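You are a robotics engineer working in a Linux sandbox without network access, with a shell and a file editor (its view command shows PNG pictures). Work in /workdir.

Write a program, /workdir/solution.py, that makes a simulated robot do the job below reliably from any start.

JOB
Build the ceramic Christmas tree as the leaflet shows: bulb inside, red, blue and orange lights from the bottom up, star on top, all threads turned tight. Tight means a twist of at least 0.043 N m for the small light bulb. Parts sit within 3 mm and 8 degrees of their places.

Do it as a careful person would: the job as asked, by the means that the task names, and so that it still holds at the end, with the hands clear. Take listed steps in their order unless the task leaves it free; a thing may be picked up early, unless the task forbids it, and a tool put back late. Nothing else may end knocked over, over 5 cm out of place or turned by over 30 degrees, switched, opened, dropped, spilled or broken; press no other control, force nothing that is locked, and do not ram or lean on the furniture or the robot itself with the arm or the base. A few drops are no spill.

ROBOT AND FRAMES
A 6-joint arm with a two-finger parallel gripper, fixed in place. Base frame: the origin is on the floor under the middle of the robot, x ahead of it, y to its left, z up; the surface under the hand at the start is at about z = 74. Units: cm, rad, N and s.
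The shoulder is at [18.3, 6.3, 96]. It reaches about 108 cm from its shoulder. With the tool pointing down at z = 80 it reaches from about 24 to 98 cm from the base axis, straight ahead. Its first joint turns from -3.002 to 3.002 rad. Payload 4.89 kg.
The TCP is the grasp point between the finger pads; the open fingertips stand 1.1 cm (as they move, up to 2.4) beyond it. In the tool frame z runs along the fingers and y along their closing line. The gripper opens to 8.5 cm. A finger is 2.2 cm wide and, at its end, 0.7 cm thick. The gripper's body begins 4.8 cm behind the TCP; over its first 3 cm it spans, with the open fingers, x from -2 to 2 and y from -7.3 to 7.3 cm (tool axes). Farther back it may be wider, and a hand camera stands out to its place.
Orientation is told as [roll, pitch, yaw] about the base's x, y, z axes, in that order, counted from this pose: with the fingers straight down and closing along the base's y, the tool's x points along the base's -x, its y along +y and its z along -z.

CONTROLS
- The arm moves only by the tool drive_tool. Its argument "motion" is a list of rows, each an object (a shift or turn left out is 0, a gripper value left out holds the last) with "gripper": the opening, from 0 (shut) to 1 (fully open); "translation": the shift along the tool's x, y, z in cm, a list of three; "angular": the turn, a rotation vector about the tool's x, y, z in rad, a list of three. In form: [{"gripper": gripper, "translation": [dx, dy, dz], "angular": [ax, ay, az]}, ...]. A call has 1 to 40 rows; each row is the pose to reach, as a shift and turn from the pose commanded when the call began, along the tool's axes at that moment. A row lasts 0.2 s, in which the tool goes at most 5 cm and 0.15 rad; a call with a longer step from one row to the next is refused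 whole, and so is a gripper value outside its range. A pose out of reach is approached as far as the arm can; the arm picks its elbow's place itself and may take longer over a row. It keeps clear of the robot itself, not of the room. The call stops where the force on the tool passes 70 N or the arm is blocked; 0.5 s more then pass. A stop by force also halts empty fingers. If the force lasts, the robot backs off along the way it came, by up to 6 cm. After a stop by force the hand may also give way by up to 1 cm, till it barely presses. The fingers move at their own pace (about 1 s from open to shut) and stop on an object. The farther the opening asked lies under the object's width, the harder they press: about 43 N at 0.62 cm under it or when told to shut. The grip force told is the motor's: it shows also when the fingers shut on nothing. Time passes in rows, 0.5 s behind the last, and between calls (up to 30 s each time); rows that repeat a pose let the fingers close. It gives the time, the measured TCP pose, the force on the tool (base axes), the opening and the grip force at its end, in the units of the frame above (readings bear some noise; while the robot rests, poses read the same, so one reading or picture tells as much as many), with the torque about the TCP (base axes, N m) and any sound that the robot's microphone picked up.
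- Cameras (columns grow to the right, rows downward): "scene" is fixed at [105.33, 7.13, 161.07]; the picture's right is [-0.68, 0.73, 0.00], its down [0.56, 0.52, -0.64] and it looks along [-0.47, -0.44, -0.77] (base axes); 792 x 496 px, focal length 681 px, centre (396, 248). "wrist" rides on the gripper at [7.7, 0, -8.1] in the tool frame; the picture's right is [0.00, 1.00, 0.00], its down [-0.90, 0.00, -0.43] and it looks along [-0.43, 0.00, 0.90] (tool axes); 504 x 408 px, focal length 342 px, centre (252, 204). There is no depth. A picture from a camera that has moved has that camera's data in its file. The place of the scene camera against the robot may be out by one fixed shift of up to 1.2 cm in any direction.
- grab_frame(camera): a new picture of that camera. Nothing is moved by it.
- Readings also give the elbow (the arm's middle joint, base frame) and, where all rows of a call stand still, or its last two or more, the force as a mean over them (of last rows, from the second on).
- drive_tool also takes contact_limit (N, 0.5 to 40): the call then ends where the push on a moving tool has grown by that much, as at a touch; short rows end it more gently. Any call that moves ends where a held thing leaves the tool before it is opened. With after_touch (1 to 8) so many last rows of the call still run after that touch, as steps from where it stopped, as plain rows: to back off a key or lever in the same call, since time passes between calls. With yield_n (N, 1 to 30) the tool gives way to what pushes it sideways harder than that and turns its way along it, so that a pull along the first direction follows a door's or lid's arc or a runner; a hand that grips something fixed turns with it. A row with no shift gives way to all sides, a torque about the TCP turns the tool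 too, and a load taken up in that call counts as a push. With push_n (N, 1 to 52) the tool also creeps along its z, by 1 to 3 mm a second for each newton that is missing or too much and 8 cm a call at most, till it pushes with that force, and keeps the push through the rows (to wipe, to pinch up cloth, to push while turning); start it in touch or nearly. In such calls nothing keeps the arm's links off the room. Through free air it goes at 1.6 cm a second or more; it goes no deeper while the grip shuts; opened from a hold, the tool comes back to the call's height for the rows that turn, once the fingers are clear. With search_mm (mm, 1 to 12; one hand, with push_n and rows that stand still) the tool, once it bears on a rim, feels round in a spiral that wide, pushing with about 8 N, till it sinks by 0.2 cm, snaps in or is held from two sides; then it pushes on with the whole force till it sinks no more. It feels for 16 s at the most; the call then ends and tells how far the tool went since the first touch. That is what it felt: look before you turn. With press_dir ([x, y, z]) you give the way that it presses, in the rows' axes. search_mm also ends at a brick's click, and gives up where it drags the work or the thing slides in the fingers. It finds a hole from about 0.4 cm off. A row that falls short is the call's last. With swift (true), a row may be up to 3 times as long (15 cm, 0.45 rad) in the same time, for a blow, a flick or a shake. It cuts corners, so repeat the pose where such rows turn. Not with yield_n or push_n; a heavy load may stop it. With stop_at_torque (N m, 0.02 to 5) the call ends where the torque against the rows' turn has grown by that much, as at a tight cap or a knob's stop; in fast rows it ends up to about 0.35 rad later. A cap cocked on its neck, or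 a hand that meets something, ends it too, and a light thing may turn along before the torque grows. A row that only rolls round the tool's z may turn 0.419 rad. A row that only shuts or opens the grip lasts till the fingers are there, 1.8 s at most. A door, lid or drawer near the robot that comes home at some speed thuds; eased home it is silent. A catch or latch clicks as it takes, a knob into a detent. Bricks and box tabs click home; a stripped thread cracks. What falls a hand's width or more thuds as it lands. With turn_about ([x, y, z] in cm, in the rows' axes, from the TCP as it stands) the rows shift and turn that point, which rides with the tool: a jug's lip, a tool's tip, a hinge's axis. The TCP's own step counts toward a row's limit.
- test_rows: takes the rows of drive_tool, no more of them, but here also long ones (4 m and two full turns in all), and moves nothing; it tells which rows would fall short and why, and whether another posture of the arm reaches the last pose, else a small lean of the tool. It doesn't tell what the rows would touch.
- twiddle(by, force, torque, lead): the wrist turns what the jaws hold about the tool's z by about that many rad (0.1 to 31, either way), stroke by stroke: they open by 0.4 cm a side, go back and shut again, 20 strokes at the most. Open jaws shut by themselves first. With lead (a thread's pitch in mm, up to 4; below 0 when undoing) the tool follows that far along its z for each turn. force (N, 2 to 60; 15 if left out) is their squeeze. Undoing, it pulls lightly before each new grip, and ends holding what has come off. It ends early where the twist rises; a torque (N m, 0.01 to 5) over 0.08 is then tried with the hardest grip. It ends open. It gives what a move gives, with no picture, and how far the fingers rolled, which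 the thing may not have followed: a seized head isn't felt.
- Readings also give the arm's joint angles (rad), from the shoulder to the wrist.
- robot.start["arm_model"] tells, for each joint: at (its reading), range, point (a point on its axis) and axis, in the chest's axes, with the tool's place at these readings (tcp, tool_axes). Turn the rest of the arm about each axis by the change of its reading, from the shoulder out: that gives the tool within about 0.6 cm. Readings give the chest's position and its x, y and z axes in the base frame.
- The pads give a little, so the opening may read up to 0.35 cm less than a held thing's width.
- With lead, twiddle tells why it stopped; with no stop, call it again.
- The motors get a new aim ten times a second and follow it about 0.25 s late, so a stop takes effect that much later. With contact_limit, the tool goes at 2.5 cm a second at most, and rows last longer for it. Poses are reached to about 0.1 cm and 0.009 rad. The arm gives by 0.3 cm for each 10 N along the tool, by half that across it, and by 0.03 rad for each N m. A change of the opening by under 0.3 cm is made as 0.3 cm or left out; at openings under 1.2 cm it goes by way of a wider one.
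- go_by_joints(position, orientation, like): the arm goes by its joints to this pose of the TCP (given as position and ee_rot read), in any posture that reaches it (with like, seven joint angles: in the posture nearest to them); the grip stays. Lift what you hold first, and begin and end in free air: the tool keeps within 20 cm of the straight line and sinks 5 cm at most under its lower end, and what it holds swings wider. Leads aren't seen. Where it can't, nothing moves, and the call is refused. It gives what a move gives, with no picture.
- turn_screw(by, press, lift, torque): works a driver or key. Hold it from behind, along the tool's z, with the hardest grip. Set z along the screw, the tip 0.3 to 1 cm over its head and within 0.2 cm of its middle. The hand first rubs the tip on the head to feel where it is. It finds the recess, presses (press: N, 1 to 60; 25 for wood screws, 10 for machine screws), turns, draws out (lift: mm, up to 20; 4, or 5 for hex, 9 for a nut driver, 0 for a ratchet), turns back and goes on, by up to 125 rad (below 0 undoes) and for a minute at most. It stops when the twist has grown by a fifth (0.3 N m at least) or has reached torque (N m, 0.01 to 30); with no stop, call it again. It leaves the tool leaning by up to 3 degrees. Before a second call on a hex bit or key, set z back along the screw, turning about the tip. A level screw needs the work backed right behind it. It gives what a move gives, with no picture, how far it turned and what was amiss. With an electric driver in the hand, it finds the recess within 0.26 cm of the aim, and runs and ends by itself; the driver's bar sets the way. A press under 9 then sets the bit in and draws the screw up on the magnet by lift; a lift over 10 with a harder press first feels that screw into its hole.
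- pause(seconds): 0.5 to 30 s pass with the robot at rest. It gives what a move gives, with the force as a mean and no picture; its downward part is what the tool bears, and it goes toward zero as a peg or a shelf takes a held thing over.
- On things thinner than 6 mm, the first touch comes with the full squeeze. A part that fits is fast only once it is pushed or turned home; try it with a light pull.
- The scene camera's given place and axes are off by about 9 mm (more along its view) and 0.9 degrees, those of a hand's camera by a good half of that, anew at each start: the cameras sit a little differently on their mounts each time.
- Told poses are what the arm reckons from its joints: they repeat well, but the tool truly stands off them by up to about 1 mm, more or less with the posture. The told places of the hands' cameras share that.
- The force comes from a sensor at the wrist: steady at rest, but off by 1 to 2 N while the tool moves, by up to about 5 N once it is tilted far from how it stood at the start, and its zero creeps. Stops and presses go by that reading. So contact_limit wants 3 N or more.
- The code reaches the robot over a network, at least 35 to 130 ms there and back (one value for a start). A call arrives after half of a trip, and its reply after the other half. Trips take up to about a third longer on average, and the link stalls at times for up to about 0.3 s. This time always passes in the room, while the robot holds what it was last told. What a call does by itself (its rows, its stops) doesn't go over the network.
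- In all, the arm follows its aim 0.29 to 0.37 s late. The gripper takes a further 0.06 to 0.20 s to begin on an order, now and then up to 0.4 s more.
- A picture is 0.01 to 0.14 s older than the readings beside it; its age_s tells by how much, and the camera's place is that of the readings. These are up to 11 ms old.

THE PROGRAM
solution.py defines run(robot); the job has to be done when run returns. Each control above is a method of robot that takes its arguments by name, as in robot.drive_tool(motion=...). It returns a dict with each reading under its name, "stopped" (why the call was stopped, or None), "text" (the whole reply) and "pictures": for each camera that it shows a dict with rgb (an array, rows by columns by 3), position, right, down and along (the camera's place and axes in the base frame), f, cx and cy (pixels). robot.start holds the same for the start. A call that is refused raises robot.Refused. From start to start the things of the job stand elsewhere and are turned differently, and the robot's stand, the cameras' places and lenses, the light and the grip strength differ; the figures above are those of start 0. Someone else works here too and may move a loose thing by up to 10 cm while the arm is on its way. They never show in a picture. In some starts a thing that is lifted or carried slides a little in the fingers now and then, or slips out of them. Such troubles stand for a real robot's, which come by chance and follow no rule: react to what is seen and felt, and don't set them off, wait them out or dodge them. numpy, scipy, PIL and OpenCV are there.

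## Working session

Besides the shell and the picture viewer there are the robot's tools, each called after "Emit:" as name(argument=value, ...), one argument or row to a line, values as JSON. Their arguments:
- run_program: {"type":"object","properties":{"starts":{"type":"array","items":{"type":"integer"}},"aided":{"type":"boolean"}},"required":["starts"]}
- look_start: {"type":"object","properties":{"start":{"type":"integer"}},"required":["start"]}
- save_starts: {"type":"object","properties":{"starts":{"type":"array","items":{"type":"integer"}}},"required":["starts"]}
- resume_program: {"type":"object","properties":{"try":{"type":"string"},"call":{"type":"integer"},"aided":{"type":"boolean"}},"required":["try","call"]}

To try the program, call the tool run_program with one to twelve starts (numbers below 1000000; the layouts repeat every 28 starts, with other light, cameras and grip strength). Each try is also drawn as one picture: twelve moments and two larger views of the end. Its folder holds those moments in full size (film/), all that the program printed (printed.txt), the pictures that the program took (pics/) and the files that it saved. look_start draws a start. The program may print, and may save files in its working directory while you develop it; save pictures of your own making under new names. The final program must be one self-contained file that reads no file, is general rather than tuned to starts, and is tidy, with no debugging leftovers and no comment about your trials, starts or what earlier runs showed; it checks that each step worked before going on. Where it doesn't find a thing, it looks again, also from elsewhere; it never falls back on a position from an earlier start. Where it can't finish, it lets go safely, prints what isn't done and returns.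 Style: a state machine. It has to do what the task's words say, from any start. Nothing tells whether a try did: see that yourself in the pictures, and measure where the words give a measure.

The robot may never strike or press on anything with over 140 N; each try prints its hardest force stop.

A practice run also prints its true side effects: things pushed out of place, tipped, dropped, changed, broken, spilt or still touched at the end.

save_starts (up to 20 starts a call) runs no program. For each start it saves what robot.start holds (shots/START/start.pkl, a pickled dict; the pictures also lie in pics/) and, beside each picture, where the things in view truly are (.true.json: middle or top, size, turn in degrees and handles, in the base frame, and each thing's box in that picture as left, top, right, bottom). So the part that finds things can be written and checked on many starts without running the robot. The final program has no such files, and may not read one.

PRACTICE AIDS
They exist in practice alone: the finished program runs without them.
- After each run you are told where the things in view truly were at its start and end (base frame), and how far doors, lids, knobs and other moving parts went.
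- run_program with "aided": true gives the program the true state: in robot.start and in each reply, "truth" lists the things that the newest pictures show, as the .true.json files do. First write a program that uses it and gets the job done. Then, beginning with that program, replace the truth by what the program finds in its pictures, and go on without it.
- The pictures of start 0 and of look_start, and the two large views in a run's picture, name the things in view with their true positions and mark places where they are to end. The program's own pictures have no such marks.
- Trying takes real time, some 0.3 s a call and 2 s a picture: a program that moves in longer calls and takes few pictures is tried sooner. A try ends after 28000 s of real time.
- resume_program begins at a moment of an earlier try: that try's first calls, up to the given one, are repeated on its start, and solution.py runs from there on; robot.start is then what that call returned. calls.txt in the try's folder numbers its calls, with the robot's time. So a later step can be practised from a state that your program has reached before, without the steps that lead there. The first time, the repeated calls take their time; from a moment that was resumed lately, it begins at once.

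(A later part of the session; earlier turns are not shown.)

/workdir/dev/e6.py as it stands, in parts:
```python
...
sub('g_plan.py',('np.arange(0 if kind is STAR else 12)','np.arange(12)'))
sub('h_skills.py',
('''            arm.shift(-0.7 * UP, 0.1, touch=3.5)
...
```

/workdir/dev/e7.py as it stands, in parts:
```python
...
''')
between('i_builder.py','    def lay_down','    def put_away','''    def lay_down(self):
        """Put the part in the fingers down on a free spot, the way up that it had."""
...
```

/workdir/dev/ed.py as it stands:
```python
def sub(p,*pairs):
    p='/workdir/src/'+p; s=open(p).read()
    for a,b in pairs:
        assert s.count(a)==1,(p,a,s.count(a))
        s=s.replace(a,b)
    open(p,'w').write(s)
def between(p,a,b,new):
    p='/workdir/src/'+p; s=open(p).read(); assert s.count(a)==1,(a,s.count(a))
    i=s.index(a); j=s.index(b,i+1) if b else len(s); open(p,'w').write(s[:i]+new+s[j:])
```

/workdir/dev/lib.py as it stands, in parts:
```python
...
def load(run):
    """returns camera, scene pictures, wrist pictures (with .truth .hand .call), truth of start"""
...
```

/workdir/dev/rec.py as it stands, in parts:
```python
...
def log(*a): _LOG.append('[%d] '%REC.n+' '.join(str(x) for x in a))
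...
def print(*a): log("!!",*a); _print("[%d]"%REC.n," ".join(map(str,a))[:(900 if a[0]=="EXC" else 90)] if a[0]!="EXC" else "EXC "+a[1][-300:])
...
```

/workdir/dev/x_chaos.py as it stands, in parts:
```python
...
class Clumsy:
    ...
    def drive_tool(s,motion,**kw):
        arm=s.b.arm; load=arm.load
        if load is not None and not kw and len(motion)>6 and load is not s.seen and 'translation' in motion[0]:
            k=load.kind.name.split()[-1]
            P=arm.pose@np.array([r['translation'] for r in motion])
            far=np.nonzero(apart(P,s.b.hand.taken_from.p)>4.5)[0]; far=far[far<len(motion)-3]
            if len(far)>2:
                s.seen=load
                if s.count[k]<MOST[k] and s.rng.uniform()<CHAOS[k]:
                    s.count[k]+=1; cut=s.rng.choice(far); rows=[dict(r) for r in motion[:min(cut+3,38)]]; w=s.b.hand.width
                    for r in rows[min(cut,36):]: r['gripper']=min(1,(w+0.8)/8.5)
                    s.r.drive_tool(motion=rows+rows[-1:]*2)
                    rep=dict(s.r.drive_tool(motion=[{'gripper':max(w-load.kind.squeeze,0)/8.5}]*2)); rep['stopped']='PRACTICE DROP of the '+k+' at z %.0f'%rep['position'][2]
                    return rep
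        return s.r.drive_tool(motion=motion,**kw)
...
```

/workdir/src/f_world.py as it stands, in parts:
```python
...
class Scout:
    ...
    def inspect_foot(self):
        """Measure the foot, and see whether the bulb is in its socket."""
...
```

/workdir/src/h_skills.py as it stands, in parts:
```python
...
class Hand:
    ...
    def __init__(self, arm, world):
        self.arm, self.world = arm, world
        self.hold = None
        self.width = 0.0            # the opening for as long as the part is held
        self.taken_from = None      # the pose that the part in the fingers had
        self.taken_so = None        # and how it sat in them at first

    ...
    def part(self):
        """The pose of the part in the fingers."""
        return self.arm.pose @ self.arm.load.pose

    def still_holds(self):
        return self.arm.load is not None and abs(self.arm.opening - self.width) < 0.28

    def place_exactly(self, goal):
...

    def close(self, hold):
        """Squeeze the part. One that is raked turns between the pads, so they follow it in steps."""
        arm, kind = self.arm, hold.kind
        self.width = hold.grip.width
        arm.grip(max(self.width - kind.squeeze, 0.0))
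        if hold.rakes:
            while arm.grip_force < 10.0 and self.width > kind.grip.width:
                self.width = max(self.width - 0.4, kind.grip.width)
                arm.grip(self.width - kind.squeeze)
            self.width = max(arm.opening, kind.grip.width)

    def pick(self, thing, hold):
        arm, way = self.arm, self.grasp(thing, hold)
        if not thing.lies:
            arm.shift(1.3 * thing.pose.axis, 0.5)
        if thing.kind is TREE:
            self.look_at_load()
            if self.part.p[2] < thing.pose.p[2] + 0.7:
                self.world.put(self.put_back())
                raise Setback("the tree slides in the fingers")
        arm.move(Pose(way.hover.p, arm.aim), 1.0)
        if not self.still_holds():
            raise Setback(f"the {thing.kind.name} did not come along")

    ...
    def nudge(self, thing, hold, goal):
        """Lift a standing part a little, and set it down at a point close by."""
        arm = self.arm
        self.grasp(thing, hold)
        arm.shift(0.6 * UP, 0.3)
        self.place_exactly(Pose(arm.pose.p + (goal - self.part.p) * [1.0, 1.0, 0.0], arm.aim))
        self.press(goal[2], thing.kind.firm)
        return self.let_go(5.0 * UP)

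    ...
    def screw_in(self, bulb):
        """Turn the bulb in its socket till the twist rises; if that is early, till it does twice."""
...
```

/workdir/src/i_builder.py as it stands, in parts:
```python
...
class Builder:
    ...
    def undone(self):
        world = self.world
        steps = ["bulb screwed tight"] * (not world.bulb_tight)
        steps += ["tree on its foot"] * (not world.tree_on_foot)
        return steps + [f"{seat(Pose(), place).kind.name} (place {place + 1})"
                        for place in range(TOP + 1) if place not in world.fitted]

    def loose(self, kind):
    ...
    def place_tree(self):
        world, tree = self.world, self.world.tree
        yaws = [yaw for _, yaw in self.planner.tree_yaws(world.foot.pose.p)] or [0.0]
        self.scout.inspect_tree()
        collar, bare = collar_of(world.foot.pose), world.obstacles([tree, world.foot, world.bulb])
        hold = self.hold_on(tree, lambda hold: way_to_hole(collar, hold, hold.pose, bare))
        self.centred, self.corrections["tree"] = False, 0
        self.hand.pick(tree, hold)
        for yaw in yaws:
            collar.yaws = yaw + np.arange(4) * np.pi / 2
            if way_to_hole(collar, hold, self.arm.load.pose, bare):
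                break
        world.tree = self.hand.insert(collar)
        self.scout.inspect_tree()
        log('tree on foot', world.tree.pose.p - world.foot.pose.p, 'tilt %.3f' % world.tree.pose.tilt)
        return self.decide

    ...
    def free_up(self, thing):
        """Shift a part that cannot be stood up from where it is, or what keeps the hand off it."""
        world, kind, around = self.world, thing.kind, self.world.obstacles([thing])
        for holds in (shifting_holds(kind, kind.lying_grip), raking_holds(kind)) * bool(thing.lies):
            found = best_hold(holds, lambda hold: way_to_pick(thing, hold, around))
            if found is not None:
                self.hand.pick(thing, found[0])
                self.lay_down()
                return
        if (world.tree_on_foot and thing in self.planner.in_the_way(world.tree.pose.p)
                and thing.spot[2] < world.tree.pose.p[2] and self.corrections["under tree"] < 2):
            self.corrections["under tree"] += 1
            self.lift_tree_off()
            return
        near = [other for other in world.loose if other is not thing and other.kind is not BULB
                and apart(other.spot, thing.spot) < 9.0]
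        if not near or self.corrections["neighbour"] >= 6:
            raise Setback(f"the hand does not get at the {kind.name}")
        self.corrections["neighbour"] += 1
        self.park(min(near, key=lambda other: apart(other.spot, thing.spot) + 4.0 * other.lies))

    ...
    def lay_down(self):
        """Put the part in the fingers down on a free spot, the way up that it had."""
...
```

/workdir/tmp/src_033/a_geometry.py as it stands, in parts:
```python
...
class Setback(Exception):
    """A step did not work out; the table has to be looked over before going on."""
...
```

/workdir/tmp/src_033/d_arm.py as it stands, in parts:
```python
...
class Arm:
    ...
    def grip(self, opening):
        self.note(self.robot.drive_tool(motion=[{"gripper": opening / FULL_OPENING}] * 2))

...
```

```bash
cd /workdir/dev; cat > e8.py <<'EOF'
from ed import *
sub('h_skills.py',
('''        return self.arm.load is not None and abs(self.arm.opening - self.width) < 0.28
''','''        arm = self.arm
        return (arm.load is not None and arm.grip_force > 3.0
                and (self.hold.rakes or abs(arm.opening - self.hold.grip.width) < 0.28))
'''),
('''        self.width = 0.0            # the opening for as long as the part is held
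''',''))
between('h_skills.py','    def close(self, hold)','    def pick(','''    def close(self, hold):
        """Squeeze the part. One that is raked turns, so the pads follow it in steps."""
        arm, kind, width = self.arm, hold.kind, hold.grip.width
        arm.grip(max(width - kind.squeeze, 0.0))
        while hold.rakes and arm.grip_force < 10.0 and width > kind.grip.width:
            width = max(width - 0.4, kind.grip.width)
            arm.grip(width - kind.squeeze)

''')
sub('i_builder.py',
('''        world = self.world
        self.hand.screw_in(world.bulb)
        world.bulb_tight = True
        self.scout.inspect_foot()
        return self.decide
''','''        self.hand.screw_in(self.world.bulb)
        self.world.bulb_tight = True
        return self.decide
'''),
('''        world, tree = self.world, self.world.tree
        yaws = [yaw''','''        world, tree = self.world, self.world.tree
        self.scout.inspect_foot()
        if not world.bulb_tight:
            raise Setback("the bulb has not stayed in its socket")
        yaws = [yaw'''),
('''        self.lay_down()
        self.scout.inspect_foot()
''','''        self.lay_down()
'''))
s=open('x_chaos.py').read().replace('w=s.b.hand.width','w=arm.opening'); open('x_chaos.py','w').write(s)
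EOF
python e8.py; grep -n "self.width\|hand.width" ../src/*.py; python - <<'EOF'
import pickle,glob,numpy as np
for f in sorted(glob.glob('../runs/027*/log.pkl'))+sorted(glob.glob('../runs/033*/log.pkl')):
    L=pickle.load(open(f,'rb')); g=np.array([r['grip_force'] for n,k,r in L if 'grip_force' in r]); print(f[8:20],np.histogram(g,[0,.5,3,8,12,16,25,100])[0])
EOF
cat ../src/a_geometry.py ../src/c_vision.py
```

```text
027_start27/ [386   0  30   8   0 120   0]
027_start28/ [243   0  24   6   0 120   0]
027_start29/ [274   0   0   0   0 133  13]
027_start30/ [237   0   0   0   0 119  13]
027_start31/ [248   0   0   0  30  71  18]
027_start32/ [253   0   0   0   0 107  13]
027_start33/ [309   0  13  11   0 106   0]
027_start34/ [221   0   0   0   1 135  13]
027_start35/ [228   0   0   0  32  73  17]
027_start36/ [287   0   0   0   0 104  64]
027_start37/ [225   0   0   0   0 104   0]
027_start38/ [240   0   0   0   0 120   0]
033_start114 [450   1   2   0   1 126  13]
033_start132 [499   0  32  12   0  84   0]
"""Builds the ceramic Christmas tree: bulb, tree, red, blue and orange lights, star.

The hand camera is calibrated on the holes of the peg board. Every part is found by colour,
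then measured by fitting its known shape to the edges in the pictures. Grasps and paths are
checked against a model of the arm and of all that stands on the table. `Builder` is the state
machine. Units are cm, rad and N, in the base frame unless said otherwise.
"""

import collections
import contextlib
import functools
import itertools

import cv2
import numpy as np
from scipy.optimize import least_squares
from scipy.sparse.csgraph import dijkstra
from scipy.spatial import ConvexHull, cKDTree
from scipy.spatial.transform import Rotation


class Setback(Exception):
    """A step did not work out; the table has to be looked over before going on."""


# ---------------------------------------------------------------------------------------------
# Geometry
# ---------------------------------------------------------------------------------------------

UP = np.array([0.0, 0.0, 1.0])
FINGERS_DOWN = np.diag([-1.0, 1.0, -1.0])


def norm(vectors):
    return np.linalg.norm(vectors, axis=-1)


def unit(vectors):
    vectors = np.asarray(vectors, float)
    return vectors / np.maximum(norm(vectors), 1e-9)[..., None]


def wrap(angle, period=2 * np.pi):
    return (angle + period / 2) % period - period / 2


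def bearing(vector):
    return np.arctan2(vector[1], vector[0])


def level(angle):
    """The horizontal unit vector with this bearing."""
    return np.array([np.cos(angle), np.sin(angle), 0.0])


def apart(a, b):
    """Horizontal distance."""
    return norm(np.asarray(a)[..., :2] - np.asarray(b)[..., :2])


def depth_within(corners, points):
    """How far points lie inside a convex polygon."""
    sides = ConvexHull(corners).equations
    return -(np.asarray(points)[..., :2] @ sides[:, :2].T + sides[:, 2]).max(-1)


def angle_between(a, b):
    return np.arccos(np.clip(np.sum(unit(a) * unit(b), -1), -1.0, 1.0))


def rotation(vector):
    return Rotation.from_rotvec(vector).as_matrix()


def rotation_vector(matrix):
    return Rotation.from_matrix(matrix).as_rotvec()


def swing(start, end):
    """The smallest rotation that takes one direction to another."""
    return rotation(unit(np.cross(start, end)) * angle_between(start, end))


def hand_axes(heading, lean=0.0):
    """Tool axes with the camera behind the heading; a positive lean points the fingers ahead."""
    return rotation(heading * UP) @ rotation([0.0, -lean, 0.0]) @ FINGERS_DOWN


class Pose:
    """A position `p` with axes `R`; `@` composes poses or maps points."""

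    def __init__(self, p=(0.0, 0.0, 0.0), R=None):
        self.p = np.array(p, float)
        self.R = np.eye(3) if R is None else np.array(R, float)

    def __matmul__(self, other):
        if isinstance(other, Pose):
            return Pose(self @ other.p, self.R @ other.R)
        return np.asarray(other, float) @ self.R.T + self.p

    def inverse(self):
        return Pose(-self.p @ self.R, self.R.T)

    def shifted(self, shift):
        return Pose(self.p + shift, self.R)

    def turned(self, matrix, pivot):
        return Pose(pivot + matrix @ (self.p - pivot), matrix @ self.R)

    @property
    def axis(self):
        return self.R[:, 2]

    @property
    def tilt(self):
        return angle_between(self.axis, UP)

    @property
    def yaw(self):
        return bearing(self.R[:, 0])


def upright(position, yaw=0.0):
    return Pose(position, rotation(yaw * UP))


def line(start, end, spacing):
    start, end = np.asarray(start, float), np.asarray(end, float)
    return np.linspace(start, end, int(np.ceil(norm(end - start) / spacing)) + 1)


def ring(radius, z, count=28):
    angles = np.arange(count) * 2 * np.pi / count
    return np.c_[radius * np.cos(angles), radius * np.sin(angles), np.full(count, z)]


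def rings(profile):
    """Corner points of the solid of revolution with this (radius, z) profile."""
    return np.vstack([ring(radius, z) for radius, z in profile])


def shell(profile, spacing):
    """Points spread over the surface of a solid of revolution."""
    steps = np.vstack([line(a, b, spacing) for a, b in zip(profile, profile[1:])])
    return np.vstack([ring(r, z, int(2 * np.pi * r / spacing) + 1) for r, z in steps])


def slab(length, width, height, spacing=0.5):
    """Points spread over the top and the sides of a box that stands on the origin."""
    grid = np.array([[x, y, z] for x in line([-length / 2], [length / 2], spacing)[:, 0]
                     for y in line([-width / 2], [width / 2], spacing)[:, 0]
                     for z in line([0.0], [height], spacing)[:, 0]])
    return grid[(np.abs(grid) > np.array([length / 2, width / 2, height]) - 1e-6).any(1)]


# ---------------------------------------------------------------------------------------------
# Pictures
# ---------------------------------------------------------------------------------------------

TABLE_CHROMA = np.array([0.09, -0.18])      # log(R/G) and log(B/G) of the table top
TABLE_BRIGHTNESS = 145.0
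CONTRASTS = {"red": (1.0, -1.25, 0.0), "orange": (1.0, -1.25, 0.0), "blue": (-0.5, -0.55, 1.0),
             "yellow": (0.0, 1.0, -1.4), "brass": (0.3, 0.7, -1.5), "green": (-1.6, 1.5, 0.0),
             "white": (-0.6, 0.0, 1.0), "dark": (-0.2, -0.3, -0.2), "wood": (0.75, 0.0, -1.1)}


def chroma(image):
    logs = np.log(image + 4.0)
    return logs[..., 0] - logs[..., 1], logs[..., 2] - logs[..., 1]


def sample(image, pixels):
    pixels = np.asarray(pixels, np.float32)
    return cv2.remap(image, pixels[..., 0], pixels[..., 1], cv2.INTER_LINEAR,
                     borderMode=cv2.BORDER_REPLICATE)


def paint_hull(canvas, pixels):
    hull = cv2.convexHull(np.round(np.asarray(pixels) * 16).astype(np.int32))
    cv2.fillConvexPoly(canvas, hull, 1, shift=4)


class Camera:
    """What is learnt about a camera: how it sits on its mount, and its colour balance."""

    def __init__(self):
        self.mount = Pose()
        self.gain = np.ones(3, np.float32)

    def balance(self, pictures):
        """Scale the channels so that the table top gets its usual colour."""
        pixels = np.vstack([cv2.blur(picture.rgb, (5, 5))[::6, ::6].reshape(-1, 3)
                            for picture in pictures]).astype(np.float32)
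        colours, middle = np.stack(chroma(pixels), 1), TABLE_CHROMA
        for window in (0.08, 0.06, 0.04, 0.04):
            table = (norm(colours - middle) < window) & (pixels[:, 1] > 60)
            if table.mean() < 0.06:
                return
            middle = np.median(colours[table], 0)
        red, blue = np.exp(TABLE_CHROMA - middle)
        self.gain = np.float32([red, 1.0, blue]) * TABLE_BRIGHTNESS / np.median(pixels[table, 1])
        for picture in pictures:
            picture.forget()


class Picture:
    """A picture with its camera's geometry and the colour masks drawn from it."""

    def __init__(self, data, camera, fingers=()):
        self.rgb, self.camera = data["rgb"], camera
        self.told = Pose(data["position"], np.c_[data["right"], data["down"], data["along"]])
        self.focal = data["f"]
        self.centre = np.array([data["cx"], data["cy"]]) - 0.5
        self.size = np.array(self.rgb.shape[1::-1])
        hidden = np.zeros(self.rgb.shape[:2], np.uint8)
        for corners in fingers:
            paint_hull(hidden, self.project(corners))
        self.hidden = hidden > 0
        self.forget()

    def forget(self):
        self._masks, self._contrasts = None, {}

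    @property
    def pose(self):
        return self.told @ self.camera.mount

    def depth(self, points):
        return (self.pose.inverse() @ points)[..., 2]

    def project(self, points):
        local = self.pose.inverse() @ points
        return local[..., :2] / np.maximum(local[..., 2:], 0.5) * self.focal + self.centre

    def rays(self, pixels):
        flat = (np.asarray(pixels, float) - self.centre) / self.focal
        return unit(np.concatenate([flat, np.ones_like(flat[..., :1])], -1) @ self.pose.R.T)

    def on_plane(self, pixels, z):
        rays, eye = self.rays(pixels), self.pose.p
        return eye + rays * ((z - eye[2]) / np.minimum(rays[..., 2:], -1e-3))

    def lookup(self, image, pixels):
        index = np.clip(np.round(pixels), 0, self.size - 1).astype(int)
        return image[index[..., 1], index[..., 0]]

    def open_at(self, pixels, margin=2):
        """Which pixels lie in the picture and clear of the fingers."""
        inside = ((pixels >= margin) & (pixels < self.size - margin)).all(-1)
        return inside & ~self.lookup(self.hidden, pixels)

    def shows(self, points, margin=2):
        return self.open_at(self.project(points), margin) & (self.depth(points) > 3.0)

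    def balanced(self):
        return cv2.GaussianBlur(self.rgb.astype(np.float32), (0, 0), 0.6) * self.camera.gain

    def mask(self, colour):
        if self._masks is None:
            image = self.balanced()
            (a, b), light = chroma(image), image[..., 1] / TABLE_BRIGHTNESS
            golden = (a > 0.03) & (a < 0.46)
            self._masks = {
                "table": (np.abs(a - 0.09) < 0.07) & (np.abs(b + 0.185) < 0.06) & (light > 0.3),
                "white": (np.abs(a - 0.02) < 0.09) & (b > -0.125) & (b < 0.1) & (light > 0.45),
                "paper": (np.abs(a - 0.04) < 0.09) & (b > -0.17) & (b < 0.05) & (light > 0.45),
                "wood": (a > 0.15) & (a < 0.46) & (b < -0.27) & (b > -0.8),
                "green": (a < -0.13) & (b < -0.06) & (light < 1.1),
                "dark": (light < 0.4) & (np.abs(a) < 0.3) & (np.abs(b) < 0.35),
                "red": (a > 0.62) & (b > -0.1 - 0.45 * a),
                "orange": (a > 0.43) & (b < -0.1 - 0.7 * a) & (b < -0.55) & (image[..., 0] > 70),
                "blue": (b > 0.3) & (b > a + 0.4) & (image[..., 2] > 30),
                "yellow": golden & (b < -1.05),
                "brass": golden & (b < -0.42),
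            }
        return self._masks[colour]

    def contrast(self, colour):
        """An image that is bright on things of this colour and darker around them."""
        if colour not in self._contrasts:
            self._contrasts[colour] = self.balanced() @ np.float32(CONTRASTS[colour])
        return self._contrasts[colour]

    def patches(self, colour):
        """Middles and areas (px^2) of the whole patches of a colour."""
        mask = cv2.morphologyEx(self.mask(colour).astype(np.uint8), cv2.MORPH_CLOSE,
                                np.ones((3, 3), np.uint8))
        _, _, stats, middles = cv2.connectedComponentsWithStats(mask)
        corner, extent, area = stats[:, :2], stats[:, 2:4], stats[:, 4]
        whole = (corner > 0).all(1) & (corner + extent < self.size).all(1) & (area >= 12)
        whole &= self.open_at(np.nan_to_num(middles))
        return middles[whole], area[whole]

    def dots(self):
        """Middles and diameters (px) of the dark, round spots on a brighter ground."""
        grey = self.balanced()[..., :2].mean(2)
        ground = cv2.morphologyEx(grey, cv2.MORPH_CLOSE,
                                  cv2.getStructuringElement(cv2.MORPH_ELLIPSE, (21, 21)))
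        dark = ((grey < 0.55 * ground) & (ground > 55) & ~self.hidden).astype(np.uint8)
        count, labels, stats, _ = cv2.connectedComponentsWithStats(dark, connectivity=4)
        found = []
        for index in range(1, count):
            x, y, width, height, area = stats[index]
            if not (5 <= area <= 330 and area > 0.5 * width * height
                    and 4 <= x < self.size[0] - width - 4 and 4 <= y < self.size[1] - height - 4):
                continue
            window = np.s_[y - 4:y + height + 4, x - 4:x + width + 4]
            spot = (labels[window] == index).astype(np.uint8)
            near = cv2.dilate(spot, np.ones((3, 3), np.uint8))
            rim = grey[window][cv2.dilate(spot, np.ones((5, 5), np.uint8)) > near]
            inner, outer = np.percentile(grey[window][spot > 0], 30), np.percentile(rim, 25)
            if np.percentile(rim, 10) < max(1.5 * inner, 50.0):
                continue
            moments = cv2.moments(near * np.clip(
                (0.9 * outer - grey[window]) / (0.9 * outer - 1.2 * inner), 0.0, 1.0))
            found.append([x - 4 + moments["m10"] / moments["m00"],
                          y - 4 + moments["m01"] / moments["m00"], max(width, height)])
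        found = np.array(found).reshape(-1, 3)
        return found[:, :2], found[:, 2]


# ---------------------------------------------------------------------------------------------
# Fitting shapes to pictures
# ---------------------------------------------------------------------------------------------

def contour(picture, outline, pose):
    """Points along a shape's silhouette: (in its own frame, pixels, outward normals, colour)."""
    hulls = []
    for corners, colour in outline:
        pixels = picture.project(pose @ corners).astype(np.float32)
        order = cv2.convexHull(pixels, returnPoints=False)[:, 0]
        hulls.append((corners[order], pixels[order], colour))
    for corners, pixels, colour in hulls:
        loop = np.r_[np.arange(len(pixels)), 0]
        run = np.r_[0.0, np.cumsum(norm(np.diff(pixels[loop], axis=0)))]
        marks = np.linspace(0.0, run[-1], int(np.clip(run[-1] / 2.5, 10, 70)), endpoint=False)
        points = np.stack([np.interp(marks, run, column) for column in corners[loop].T], 1)
        seen = picture.project(pose @ points)
        normals = unit(np.roll(seen, -1, 0) - np.roll(seen, 1, 0))[:, ::-1] * [1.0, -1.0]
        normals *= np.sign(np.sum(normals * (seen - seen.mean(0))))
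        keep = picture.open_at(seen - 2.5 * normals, 6)
        for _, other, other_colour in hulls:
            if other is not pixels and other_colour == colour:
                keep &= np.array([cv2.pointPolygonTest(other, tuple(map(float, pixel)), False) < 0
                                  for pixel in seen + 1.2 * normals])
        if keep.any():
            yield points[keep], seen[keep], normals[keep], colour


def edge_offsets(picture, pixels, normals, colour, reach):
    """How far along each normal the colour ends; NaN where no edge is seen."""
    steps = np.arange(-reach - 1.0, reach + 1.01, 0.5)
    spots = pixels[:, None] + steps[:, None] * normals[:, None]
    sideways = (normals[:, ::-1] * [1.0, -1.0])[:, None]
    profile = sum(sample(picture.contrast(colour), spots + k * sideways) for k in (-1, 0, 1)) / 3
    drop, steps = profile[:, :-2] - profile[:, 2:], steps[1:-1]
    weighted = drop * np.exp(-0.5 * (steps / reach) ** 2)
    peaks = (drop[:, 1:-1] >= drop[:, :-2]) & (drop[:, 1:-1] >= drop[:, 2:])
    best = np.argmax(weighted[:, 1:-1] * peaks, 1) + 1
    rows = np.arange(len(pixels))
    before, top, after = drop[rows, best - 1], drop[rows, best], drop[rows, best + 1]
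    shift = 0.25 * (before - after) / np.minimum(before - 2 * top + after, -1e-6)
    return np.where((top > 3.5) & peaks[rows, best - 1], steps[best] + shift, np.nan)


def fit_shape(outline, pose, pictures, slack, reach=6.0, frame=None, start=None):
    """Move a shape onto its edges in the pictures.

    `slack` holds how far it may plausibly be from `pose`: three shifts along and three turns
    about the axes of `frame`. Returns the pose and the share of the silhouette that fits.
    """
    frame = Pose(pose.p) if frame is None else frame
    scale = np.r_[slack, 0.4]       # the last unknown is a common bias of the edges, in pixels
    state = np.zeros(7)
    if start is not None:
        state[:3] = (start @ (pose.inverse() @ frame.p) - frame.p) @ frame.R
        state[3:6] = rotation_vector(start.R @ pose.R.T) @ frame.R

    def placed(values):
        return pose.turned(rotation(frame.R @ values[3:6]), frame.p).shifted(frame.R @ values[:3])

    share = 0.0
    for span in (reach, reach, max(reach / 2, 2.5), max(reach / 2, 2.5), 2.5, 2.5):
        current, rows, gaps, weights = placed(state), [], [], []
        nudged = [placed(state + 1e-3 * np.eye(7)[k]) for k in range(6)]
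        for picture in pictures:
            for points, pixels, normals, colour in contour(picture, outline, current):
                slopes = [np.sum((picture.project(other @ points) - pixels) * normals, 1) / 1e-3
                          for other in nudged]
                rows.append(np.c_[np.stack(slopes, 1), np.ones(len(points))])
                gaps.append(edge_offsets(picture, pixels, normals, colour, span) - state[6])
                weights.append(np.full(len(points), 0.6))
        if not rows:
            return current, 0.0
        rows, gaps, weights = np.vstack(rows), np.concatenate(gaps), np.concatenate(weights)
        found, step = np.isfinite(gaps), np.zeros(7)
        for _ in range(4):
            errors = gaps[found] - rows[found] @ step
            weighted = rows[found].T * weights[found] / (1 + (errors / (0.3 * span)) ** 2)
            step = np.linalg.solve(weighted @ rows[found] + np.diag(scale ** -2.0),
                                   weighted @ gaps[found] - state * scale ** -2.0)
        state += step
        share = np.sum(np.abs(gaps[found] - rows[found] @ step) < 1.2) / max(len(gaps), 12)
    return placed(state), share


def overlap(outline, pose, pictures):
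    """Area (cm^2) of a shape that shows its colours, less the area that does not."""
    total = 0.0
    for picture in pictures:
        shapes = [(picture.project(pose @ corners), colour) for corners, colour in outline]
        everything = np.vstack([pixels for pixels, _ in shapes])
        low = np.clip(everything.min(0) - 1, 0, picture.size - 1).astype(int)
        high = np.clip(everything.max(0) + 2, low + 1, picture.size).astype(int)
        window = np.s_[low[1]:high[1], low[0]:high[0]]
        for colour in {colour for _, colour in shapes}:
            canvas = np.zeros(picture.hidden[window].shape, np.uint8)
            for pixels in (pixels for pixels, other in shapes if other == colour):
                paint_hull(canvas, pixels - low)
            inside = picture.mask(colour)[window][(canvas > 0) & ~picture.hidden[window]]
            scale = picture.depth(pose.p) / picture.focal
            total += (1.6 * inside.sum() - 0.6 * inside.size) * scale ** 2
    return total / len(pictures)


def colour_share(colour, points, pictures):
    return np.mean([picture.lookup(picture.mask(colour), picture.project(points))
                    for picture in pictures])


def shows_colours(outline, pose, pictures):
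    """Whether each colour of a shape is seen in the middle of its pieces."""
    for colour in {colour for _, colour in outline}:
        inner = np.array([corners.mean(0) for corners, other in outline if other == colour])
        if colour_share(colour, (pose @ inner)[:, None] + ring(0.12, 0.0, 5), pictures) < 0.3:
            return False
    return True


def crossing(eyes, rays):
    """The point nearest to all these lines of sight."""
    across = np.eye(3) - rays[:, :, None] * rays[:, None, :]
    return np.linalg.solve(across.sum(0), np.einsum("nij,nj->i", across, eyes))


def triangulate(kind, pictures, lowest, highest):
    """Places at which patches of the kind's colour and size agree between pictures.

    Returns (place, pictures that show it), the best supported first.
    """
    sights = [(index, picture.pose.p, picture.rays(middle), area / picture.focal ** 2)
              for index, picture in enumerate(pictures)
              for middle, area in zip(*picture.patches(kind.colour))]
    if len(sights) < 2:
        return []
    source, eyes, rays, solid = (np.array(column) for column in zip(*sights))
    along = np.array([pictures[index].pose.axis for index in source])

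    def misses(place):
        offsets = place - eyes
        area = solid * np.sum(offsets * along, 1) ** 2 * np.sum(rays * along, 1)
        miss = norm(np.cross(offsets, rays)) / (0.3 + 0.06 * kind.area[1])
        return np.where((area > kind.area[0]) & (area < kind.area[1]), miss, np.inf)

    options = []
    for i, j in itertools.combinations(range(len(sights)), 2):
        normal = np.cross(rays[i], rays[j])
        if (source[i] == source[j] or norm(normal) < 0.17
                or abs((eyes[i] - eyes[j]) @ normal) > 1.5 * norm(normal)):
            continue
        place = crossing(eyes[[i, j]], rays[[i, j]])
        miss = misses(place)
        if lowest < place[2] < highest and max(miss[i], miss[j]) < 1.0:
            options.append((np.sum(1.5 - miss[miss < 1.0]), place, np.flatnonzero(miss < 1.0)))
    found, used = [], np.zeros(len(sights), bool)
    for _, place, members in sorted(options, key=lambda option: -option[0]):
        if len(set(source[members[~used[members]]])) >= 2:
            used[members] = True
            views = [pictures[index] for index in sorted(set(source[members]))]
            found.append((crossing(eyes[members], rays[members]), views))
    return found


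def resting_axes(kind):
    """A spread of the ways in which a small part can stand, lean or lie."""
    turns = [rotation(angle * UP) for angle in np.arange(16) * np.pi / 8]
    lying = [turn @ rotation([np.pi / 2, 0.0, 0.0]) for turn in turns]
    if kind is STAR:
        return turns[:8] + lying
    return [np.eye(3)] + lying + [turn @ rotation([0.6, 0.0, 0.0]) for turn in turns[::2]]


def measure_small(kind, place, pictures, floor):
    """The pose of the small part whose colour shows at this place, and how well it fits."""
    pictures = sorted(pictures, key=lambda picture: picture.depth(place))[:3]
    guesses = [Pose(place - kind.spot * R[:, 2], R) for R in resting_axes(kind)]
    guesses = [guess for guess in guesses if (guess @ kind.surface)[:, 2].min() > floor - 0.9]
    guesses.sort(key=lambda guess: -overlap(kind.outline, guess, pictures))
    reach = np.clip(0.5 * pictures[0].focal / pictures[0].depth(place), 3.0, 8.0)
    slack = (0.5, 0.5, 0.5, 0.4, 0.4, 0.4 if kind is STAR else 1e-3)
    fits = [fit_shape(kind.outline, guess, pictures, slack, reach, Pose(place, guess.R))
            for guess in guesses[:4]]
    fits = [fit for fit in fits if shows_colours(kind.outline, fit[0], pictures)]
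    return max(fits, key=lambda fit: fit[1], default=(None, 0.0))


def match_pattern(pattern, poses, sightings, tolerance):
    """Score each pose by how many pattern points have a sighting on them.

    A sighting is (picture, pixels, indices of the pattern points that the pixels may be).
    """
    points = np.array([pose @ pattern for pose in poses])
    scores = np.zeros(len(poses))
    for picture, pixels, indices in sightings:
        if len(pixels):
            gaps = cKDTree(pixels).query(picture.project(points[:, indices]))[0]
            gaps *= picture.depth(points[:, indices]) / picture.focal
            scores += np.clip(1 - (gaps / tolerance) ** 2, 0.0, None).sum(1)
    return scores


def pair_up(points, sightings, tolerance):
    """The (picture, pattern indices, pixels) of the sightings that lie on these points."""
    pairs = []
    for picture, pixels, indices in sightings:
        if len(pixels):
            indices = np.asarray(indices)
            gaps, nearest = cKDTree(pixels).query(picture.project(points[indices]))
            close = gaps * picture.depth(points[indices]) / picture.focal < tolerance
            if close.any():
                pairs.append((picture, indices[close], pixels[nearest[close]]))
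    return pairs


def fit_pattern(pattern, pose, sightings, slack, tolerances=(0.6, 0.3)):
    """Refine a pose on point sightings; returns it with the pairs that were used."""
    def placed(values):
        return Pose(pose.p + values[:3], rotation(values[3:]) @ pose.R)

    def errors(values):
        points = placed(values) @ pattern
        return np.concatenate([(picture.project(points[indices]) - pixels).ravel()
                               for picture, indices, pixels in pairs] + [0.6 * values / slack])

    state, pairs = np.zeros(6), []
    for tolerance in tolerances:
        pairs = pair_up(placed(state) @ pattern, sightings, tolerance)
        state = least_squares(errors, state, loss="soft_l1", f_scale=0.8, x_scale=slack).x
    return placed(state), pairs
```

```bash
cd /workdir/dev; python - <<'EOF'
import pickle,glob,numpy as np,collections
for f in sorted(glob.glob('../runs/027*/log.pkl'))+sorted(glob.glob('../runs/025*/log.pkl')):
    L=pickle.load(open(f,'rb')); ask=None; D=collections.defaultdict(list)
    for n,k,r in L:
        if n=='drive_tool' and 'gripper' in k['motion'][0]: ask=round(k['motion'][0]['gripper']*8.5,2)
        if n=='drive_tool' and r['grip_force']>0.6: D[ask].append((r['grip_force'],r['opening']))
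    print(f[8:20],{a:(len(v),min(x[0] for x in v),max(x[0] for x in v),min(x[1] for x in v),max(x[1] for x in v)) for a,v in D.items()})
EOF
```

```text
027_start27/ {0.75: (118, 7.0, 21.4, 1.25, 1.28), 0.0: (15, 20.0, 21.4, 2.32, 2.59), 1.85: (11, 4.2, 5.7, 2.16, 2.21), 0.6: (14, 20.3, 21.3, 1.15, 1.2)}
027_start28/ {0.75: (126, 6.8, 21.6, 1.22, 1.29), 0.0: (13, 20.6, 21.5, 2.45, 2.55), 1.85: (5, 4.5, 4.7, 2.21, 2.21), 0.6: (6, 9.0, 9.5, 1.19, 1.19)}
027_start29/ {0.75: (113, 18.1, 19.9, 1.25, 1.28), 0.0: (13, 31.1, 32.5, 2.43, 2.59), 1.85: (14, 16.2, 17.4, 2.11, 2.18), 0.6: (6, 17.6, 18.1, 1.22, 1.22)}
027_start30/ {0.0: (13, 33.1, 34.5, 2.32, 2.56), 1.85: (5, 17.7, 19.0, 2.17, 2.17), 0.75: (108, 18.8, 21.1, 1.23, 1.27), 0.6: (6, 17.5, 18.2, 1.2, 1.2)}
027_start31/ {0.75: (86, 14.6, 26.3, 1.23, 1.28), 0.0: (13, 25.4, 26.2, 2.49, 2.55), 1.85: (14, 16.7, 17.8, 2.11, 2.11), 0.6: (6, 16.9, 17.6, 1.21, 1.21)}
027_start32/ {0.75: (96, 16.1, 19.7, 1.22, 1.29), 0.0: (13, 38.3, 39.2, 2.48, 2.55), 1.85: (5, 18.4, 19.0, 2.21, 2.21), 0.6: (6, 21.7, 22.5, 1.19, 1.19)}
027_start33/ {0.75: (96, 7.4, 22.5, 1.23, 1.29), 0.0: (13, 21.3, 22.4, 2.49, 2.63), 1.85: (5, 5.5, 6.3, 2.21, 2.21), 0.6: (16, 21.4, 22.3, 1.2, 1.2)}
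027_start34/ {0.0: (13, 31.3, 32.5, 2.44, 2.6), 1.85: (14, 16.9, 17.6, 2.12, 2.12), 0.75: (114, 16.9, 19.9, 1.24, 1.28), 0.6: (8, 15.8, 18.8, 1.2, 1.2)}
027_start35/ {0.0: (13, 25.3, 26.6, 2.48, 2.6), 1.85: (14, 16.7, 17.4, 2.12, 2.15), 0.75: (88, 14.8, 26.1, 1.25, 1.27), 0.6: (7, 16.0, 16.9, 1.2, 1.2)}
027_start36/ {0.75: (143, 23.3, 27.5, 1.23, 1.27), 0.0: (14, 40.4, 41.2, 2.48, 2.56), 1.85: (5, 17.6, 18.2, 2.2, 2.2), 0.6: (6, 24.6, 25.1, 1.2, 1.2)}
027_start37/ {1.85: (8, 17.0, 18.9, 2.16, 2.21), 0.0: (7, 23.3, 24.3, 2.65, 2.65), 0.75: (83, 17.4, 19.5, 1.24, 1.29), 0.6: (6, 18.9, 19.6, 1.2, 1.2)}
027_start38/ {0.75: (88, 17.4, 19.0, 1.25, 1.28), 0.0: (13, 22.4, 23.2, 2.43, 2.59), 1.85: (13, 17.1, 18.1, 2.11, 2.21), 0.6: (6, 18.8, 19.5, 1.22, 1.22)}
025_start13/ {0.0: (13, 30.4, 31.2, 2.48, 2.64), 1.85: (6, 17.5, 18.1, 2.2, 2.2), 0.75: (79, 16.9, 19.1, 1.24, 1.28), 0.6: (6, 19.7, 20.8, 1.2, 1.2)}
025_start15/ {0.0: (18, 42.4, 43.3, 2.45, 2.6), 1.85: (5, 20.5, 21.0, 2.2, 2.2), 0.75: (91, 24.4, 27.1, 1.25, 1.27), 0.6: (6, 28.7, 29.1, 1.2, 1.2)}
025_start16/ {0.75: (22, 22.7, 23.6, 1.23, 1.29), 0.0: (6, 38.4, 39.2, 2.49, 2.49)}
025_start18/ {0.75: (91, 19.5, 24.8, 1.25, 1.29), 0.0: (14, 37.2, 38.4, 2.5, 2.61), 1.85: (10, 17.0, 18.9, 2.11, 2.15), 0.6: (6, 25.0, 25.8, 1.21, 1.21)}
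025_start19/ {0.75: (89, 14.8, 16.9, 1.25, 1.28), 1.85: (11, 15.4, 16.4, 2.21, 2.21), 0.0: (7, 26.1, 27.0, 2.56, 2.56), 0.6: (6, 17.2, 18.2, 1.22, 1.22)}
025_start21/ {0.75: (87, 19.2, 23.2, 1.22, 1.3), 1.85: (5, 17.9, 18.4, 2.2, 2.2), 0.0: (8, 33.3, 34.1, 2.63, 2.63), 0.6: (7, 19.7, 20.3, 1.15, 1.19)}
025_start22/ {1.85: (10, 16.7, 17.4, 2.12, 2.16), 0.0: (16, 29.4, 30.6, 2.56, 2.64), 0.75: (91, 16.9, 19.2, 1.24, 1.28), 0.6: (10, 19.1, 20.0, 1.2, 1.2)}
025_start24/ {1.85: (11, 3.9, 19.8, 2.11, 2.18), 0.0: (7, 20.2, 21.3, 2.65, 2.65), 0.75: (86, 6.7, 21.6, 1.22, 1.29), 0.6: (6, 20.5, 21.1, 1.19, 1.19)}
025_start26/ {0.75: (92, 15.5, 17.6, 1.25, 1.27), 0.0: (13, 27.6, 28.2, 2.47, 2.6), 1.85: (5, 17.4, 18.0, 2.21, 2.21), 0.6: (6, 16.0, 17.0, 1.2, 1.2)}
025_start27/ {0.75: (13, 20.5, 21.5, 1.28, 1.28), 0.0: (79, 20.2, 21.5, 2.32, 2.59), 1.85: (5, 4.9, 5.3, 2.16, 2.21)}
```

```bash
cd /workdir/dev; cat > e9.py <<'EOF'
from ed import *
between('h_skills.py','    def close(self, hold)','    def pick(','''    def close(self, hold):
        """Squeeze the part; a weak grip, or a part that turns between the pads, asks for more."""
        arm, kind = self.arm, hold.kind
        asked = max(hold.grip.width - kind.squeeze, 0.0)
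        arm.grip(asked)
        while arm.grip_force < 10.0 and asked > max(kind.grip.width - kind.squeeze - 0.1, 0.4):
            asked -= 0.4
            arm.grip(asked)

''')
sub('h_skills.py',('arm.grip_force > 3.0','arm.grip_force > 2.0'))
EOF
python e9.py; cd ..; awk 'length>100 && !/^ *log\(/ {print FILENAME":"FNR": "$0}' src/*.py
```

```text
src/b_parts.py:106:                 balls=[(*point, 1.4) for radius in (2.0, 4.0, 6.0) for point in ring(radius, 1.4, 18)])
src/d_arm.py:62:         self.roll = np.arctan2(-np.sum(back * self.R[:, :, 1], 1), np.sum(back * self.R[:, :, 0], 1))
src/d_arm.py:126:                                     self.ball_gaps(posture.links[able], Posture.LINK_RADIUS, raised))
src/d_arm.py:263:             while poses and len(rows) < 40 and (not rows or norm(np.array(rows[-1]["angular"])) < 2.8):
src/d_arm.py:304:         return Picture(data, self.camera, [self.pose @ piece for piece in finger_pieces(self.opening)])
src/d_arm.py:307:         return Picture(self.robot.grab_frame(camera="scene")["pictures"]["scene"], self.scene_camera)
src/e_find.py:9:                     + [[share * length, side * width / 2, z] for side in (-1, 1) for share in shares])
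src/e_find.py:210:     pose, share_ = fit_shape(outline + TREE.outline[:1], taken, [picture], (0.08, 0.04, 1.0, 1e-4, 0.01, 0.5),
src/e_find.py:223:         fit_shape(kind.outline, taken, [picture], (1e-4, 0.05, 0.3, 0.08, swivel, spin), 10.0, frame,
src/f_world.py:138:             return all(norm(seat(self.tree.pose, index).spot - place) > (1.5 if index == TOP else 0.7)
src/f_world.py:156:         needed = collections.Counter([BULB] + [seat(Pose(), place).kind for place in range(TOP + 1)])
src/g_plan.py:88:                  for way in ways for up, out, worth in [(1.0, 0.8, -0.05)] + [(0.6, 1.5, -0.3)] * hold.lying]
src/h_skills.py:92:         self.arm.shift((self.world.table - 0.6 - self.part.p[2]) * UP, 0.2, touch=self.arm.load.kind.firm)
src/h_skills.py:125:         load.pose = arm.pose.inverse() @ (measure_held_tree(taken, frame, picture) if load.kind is TREE
src/h_skills.py:126:                                           else measure_held(load.kind, taken, self.part, frame, picture))
src/h_skills.py:204:         """Turn the bulb in its socket till the twist rises; if that is early, till it does twice."""
```

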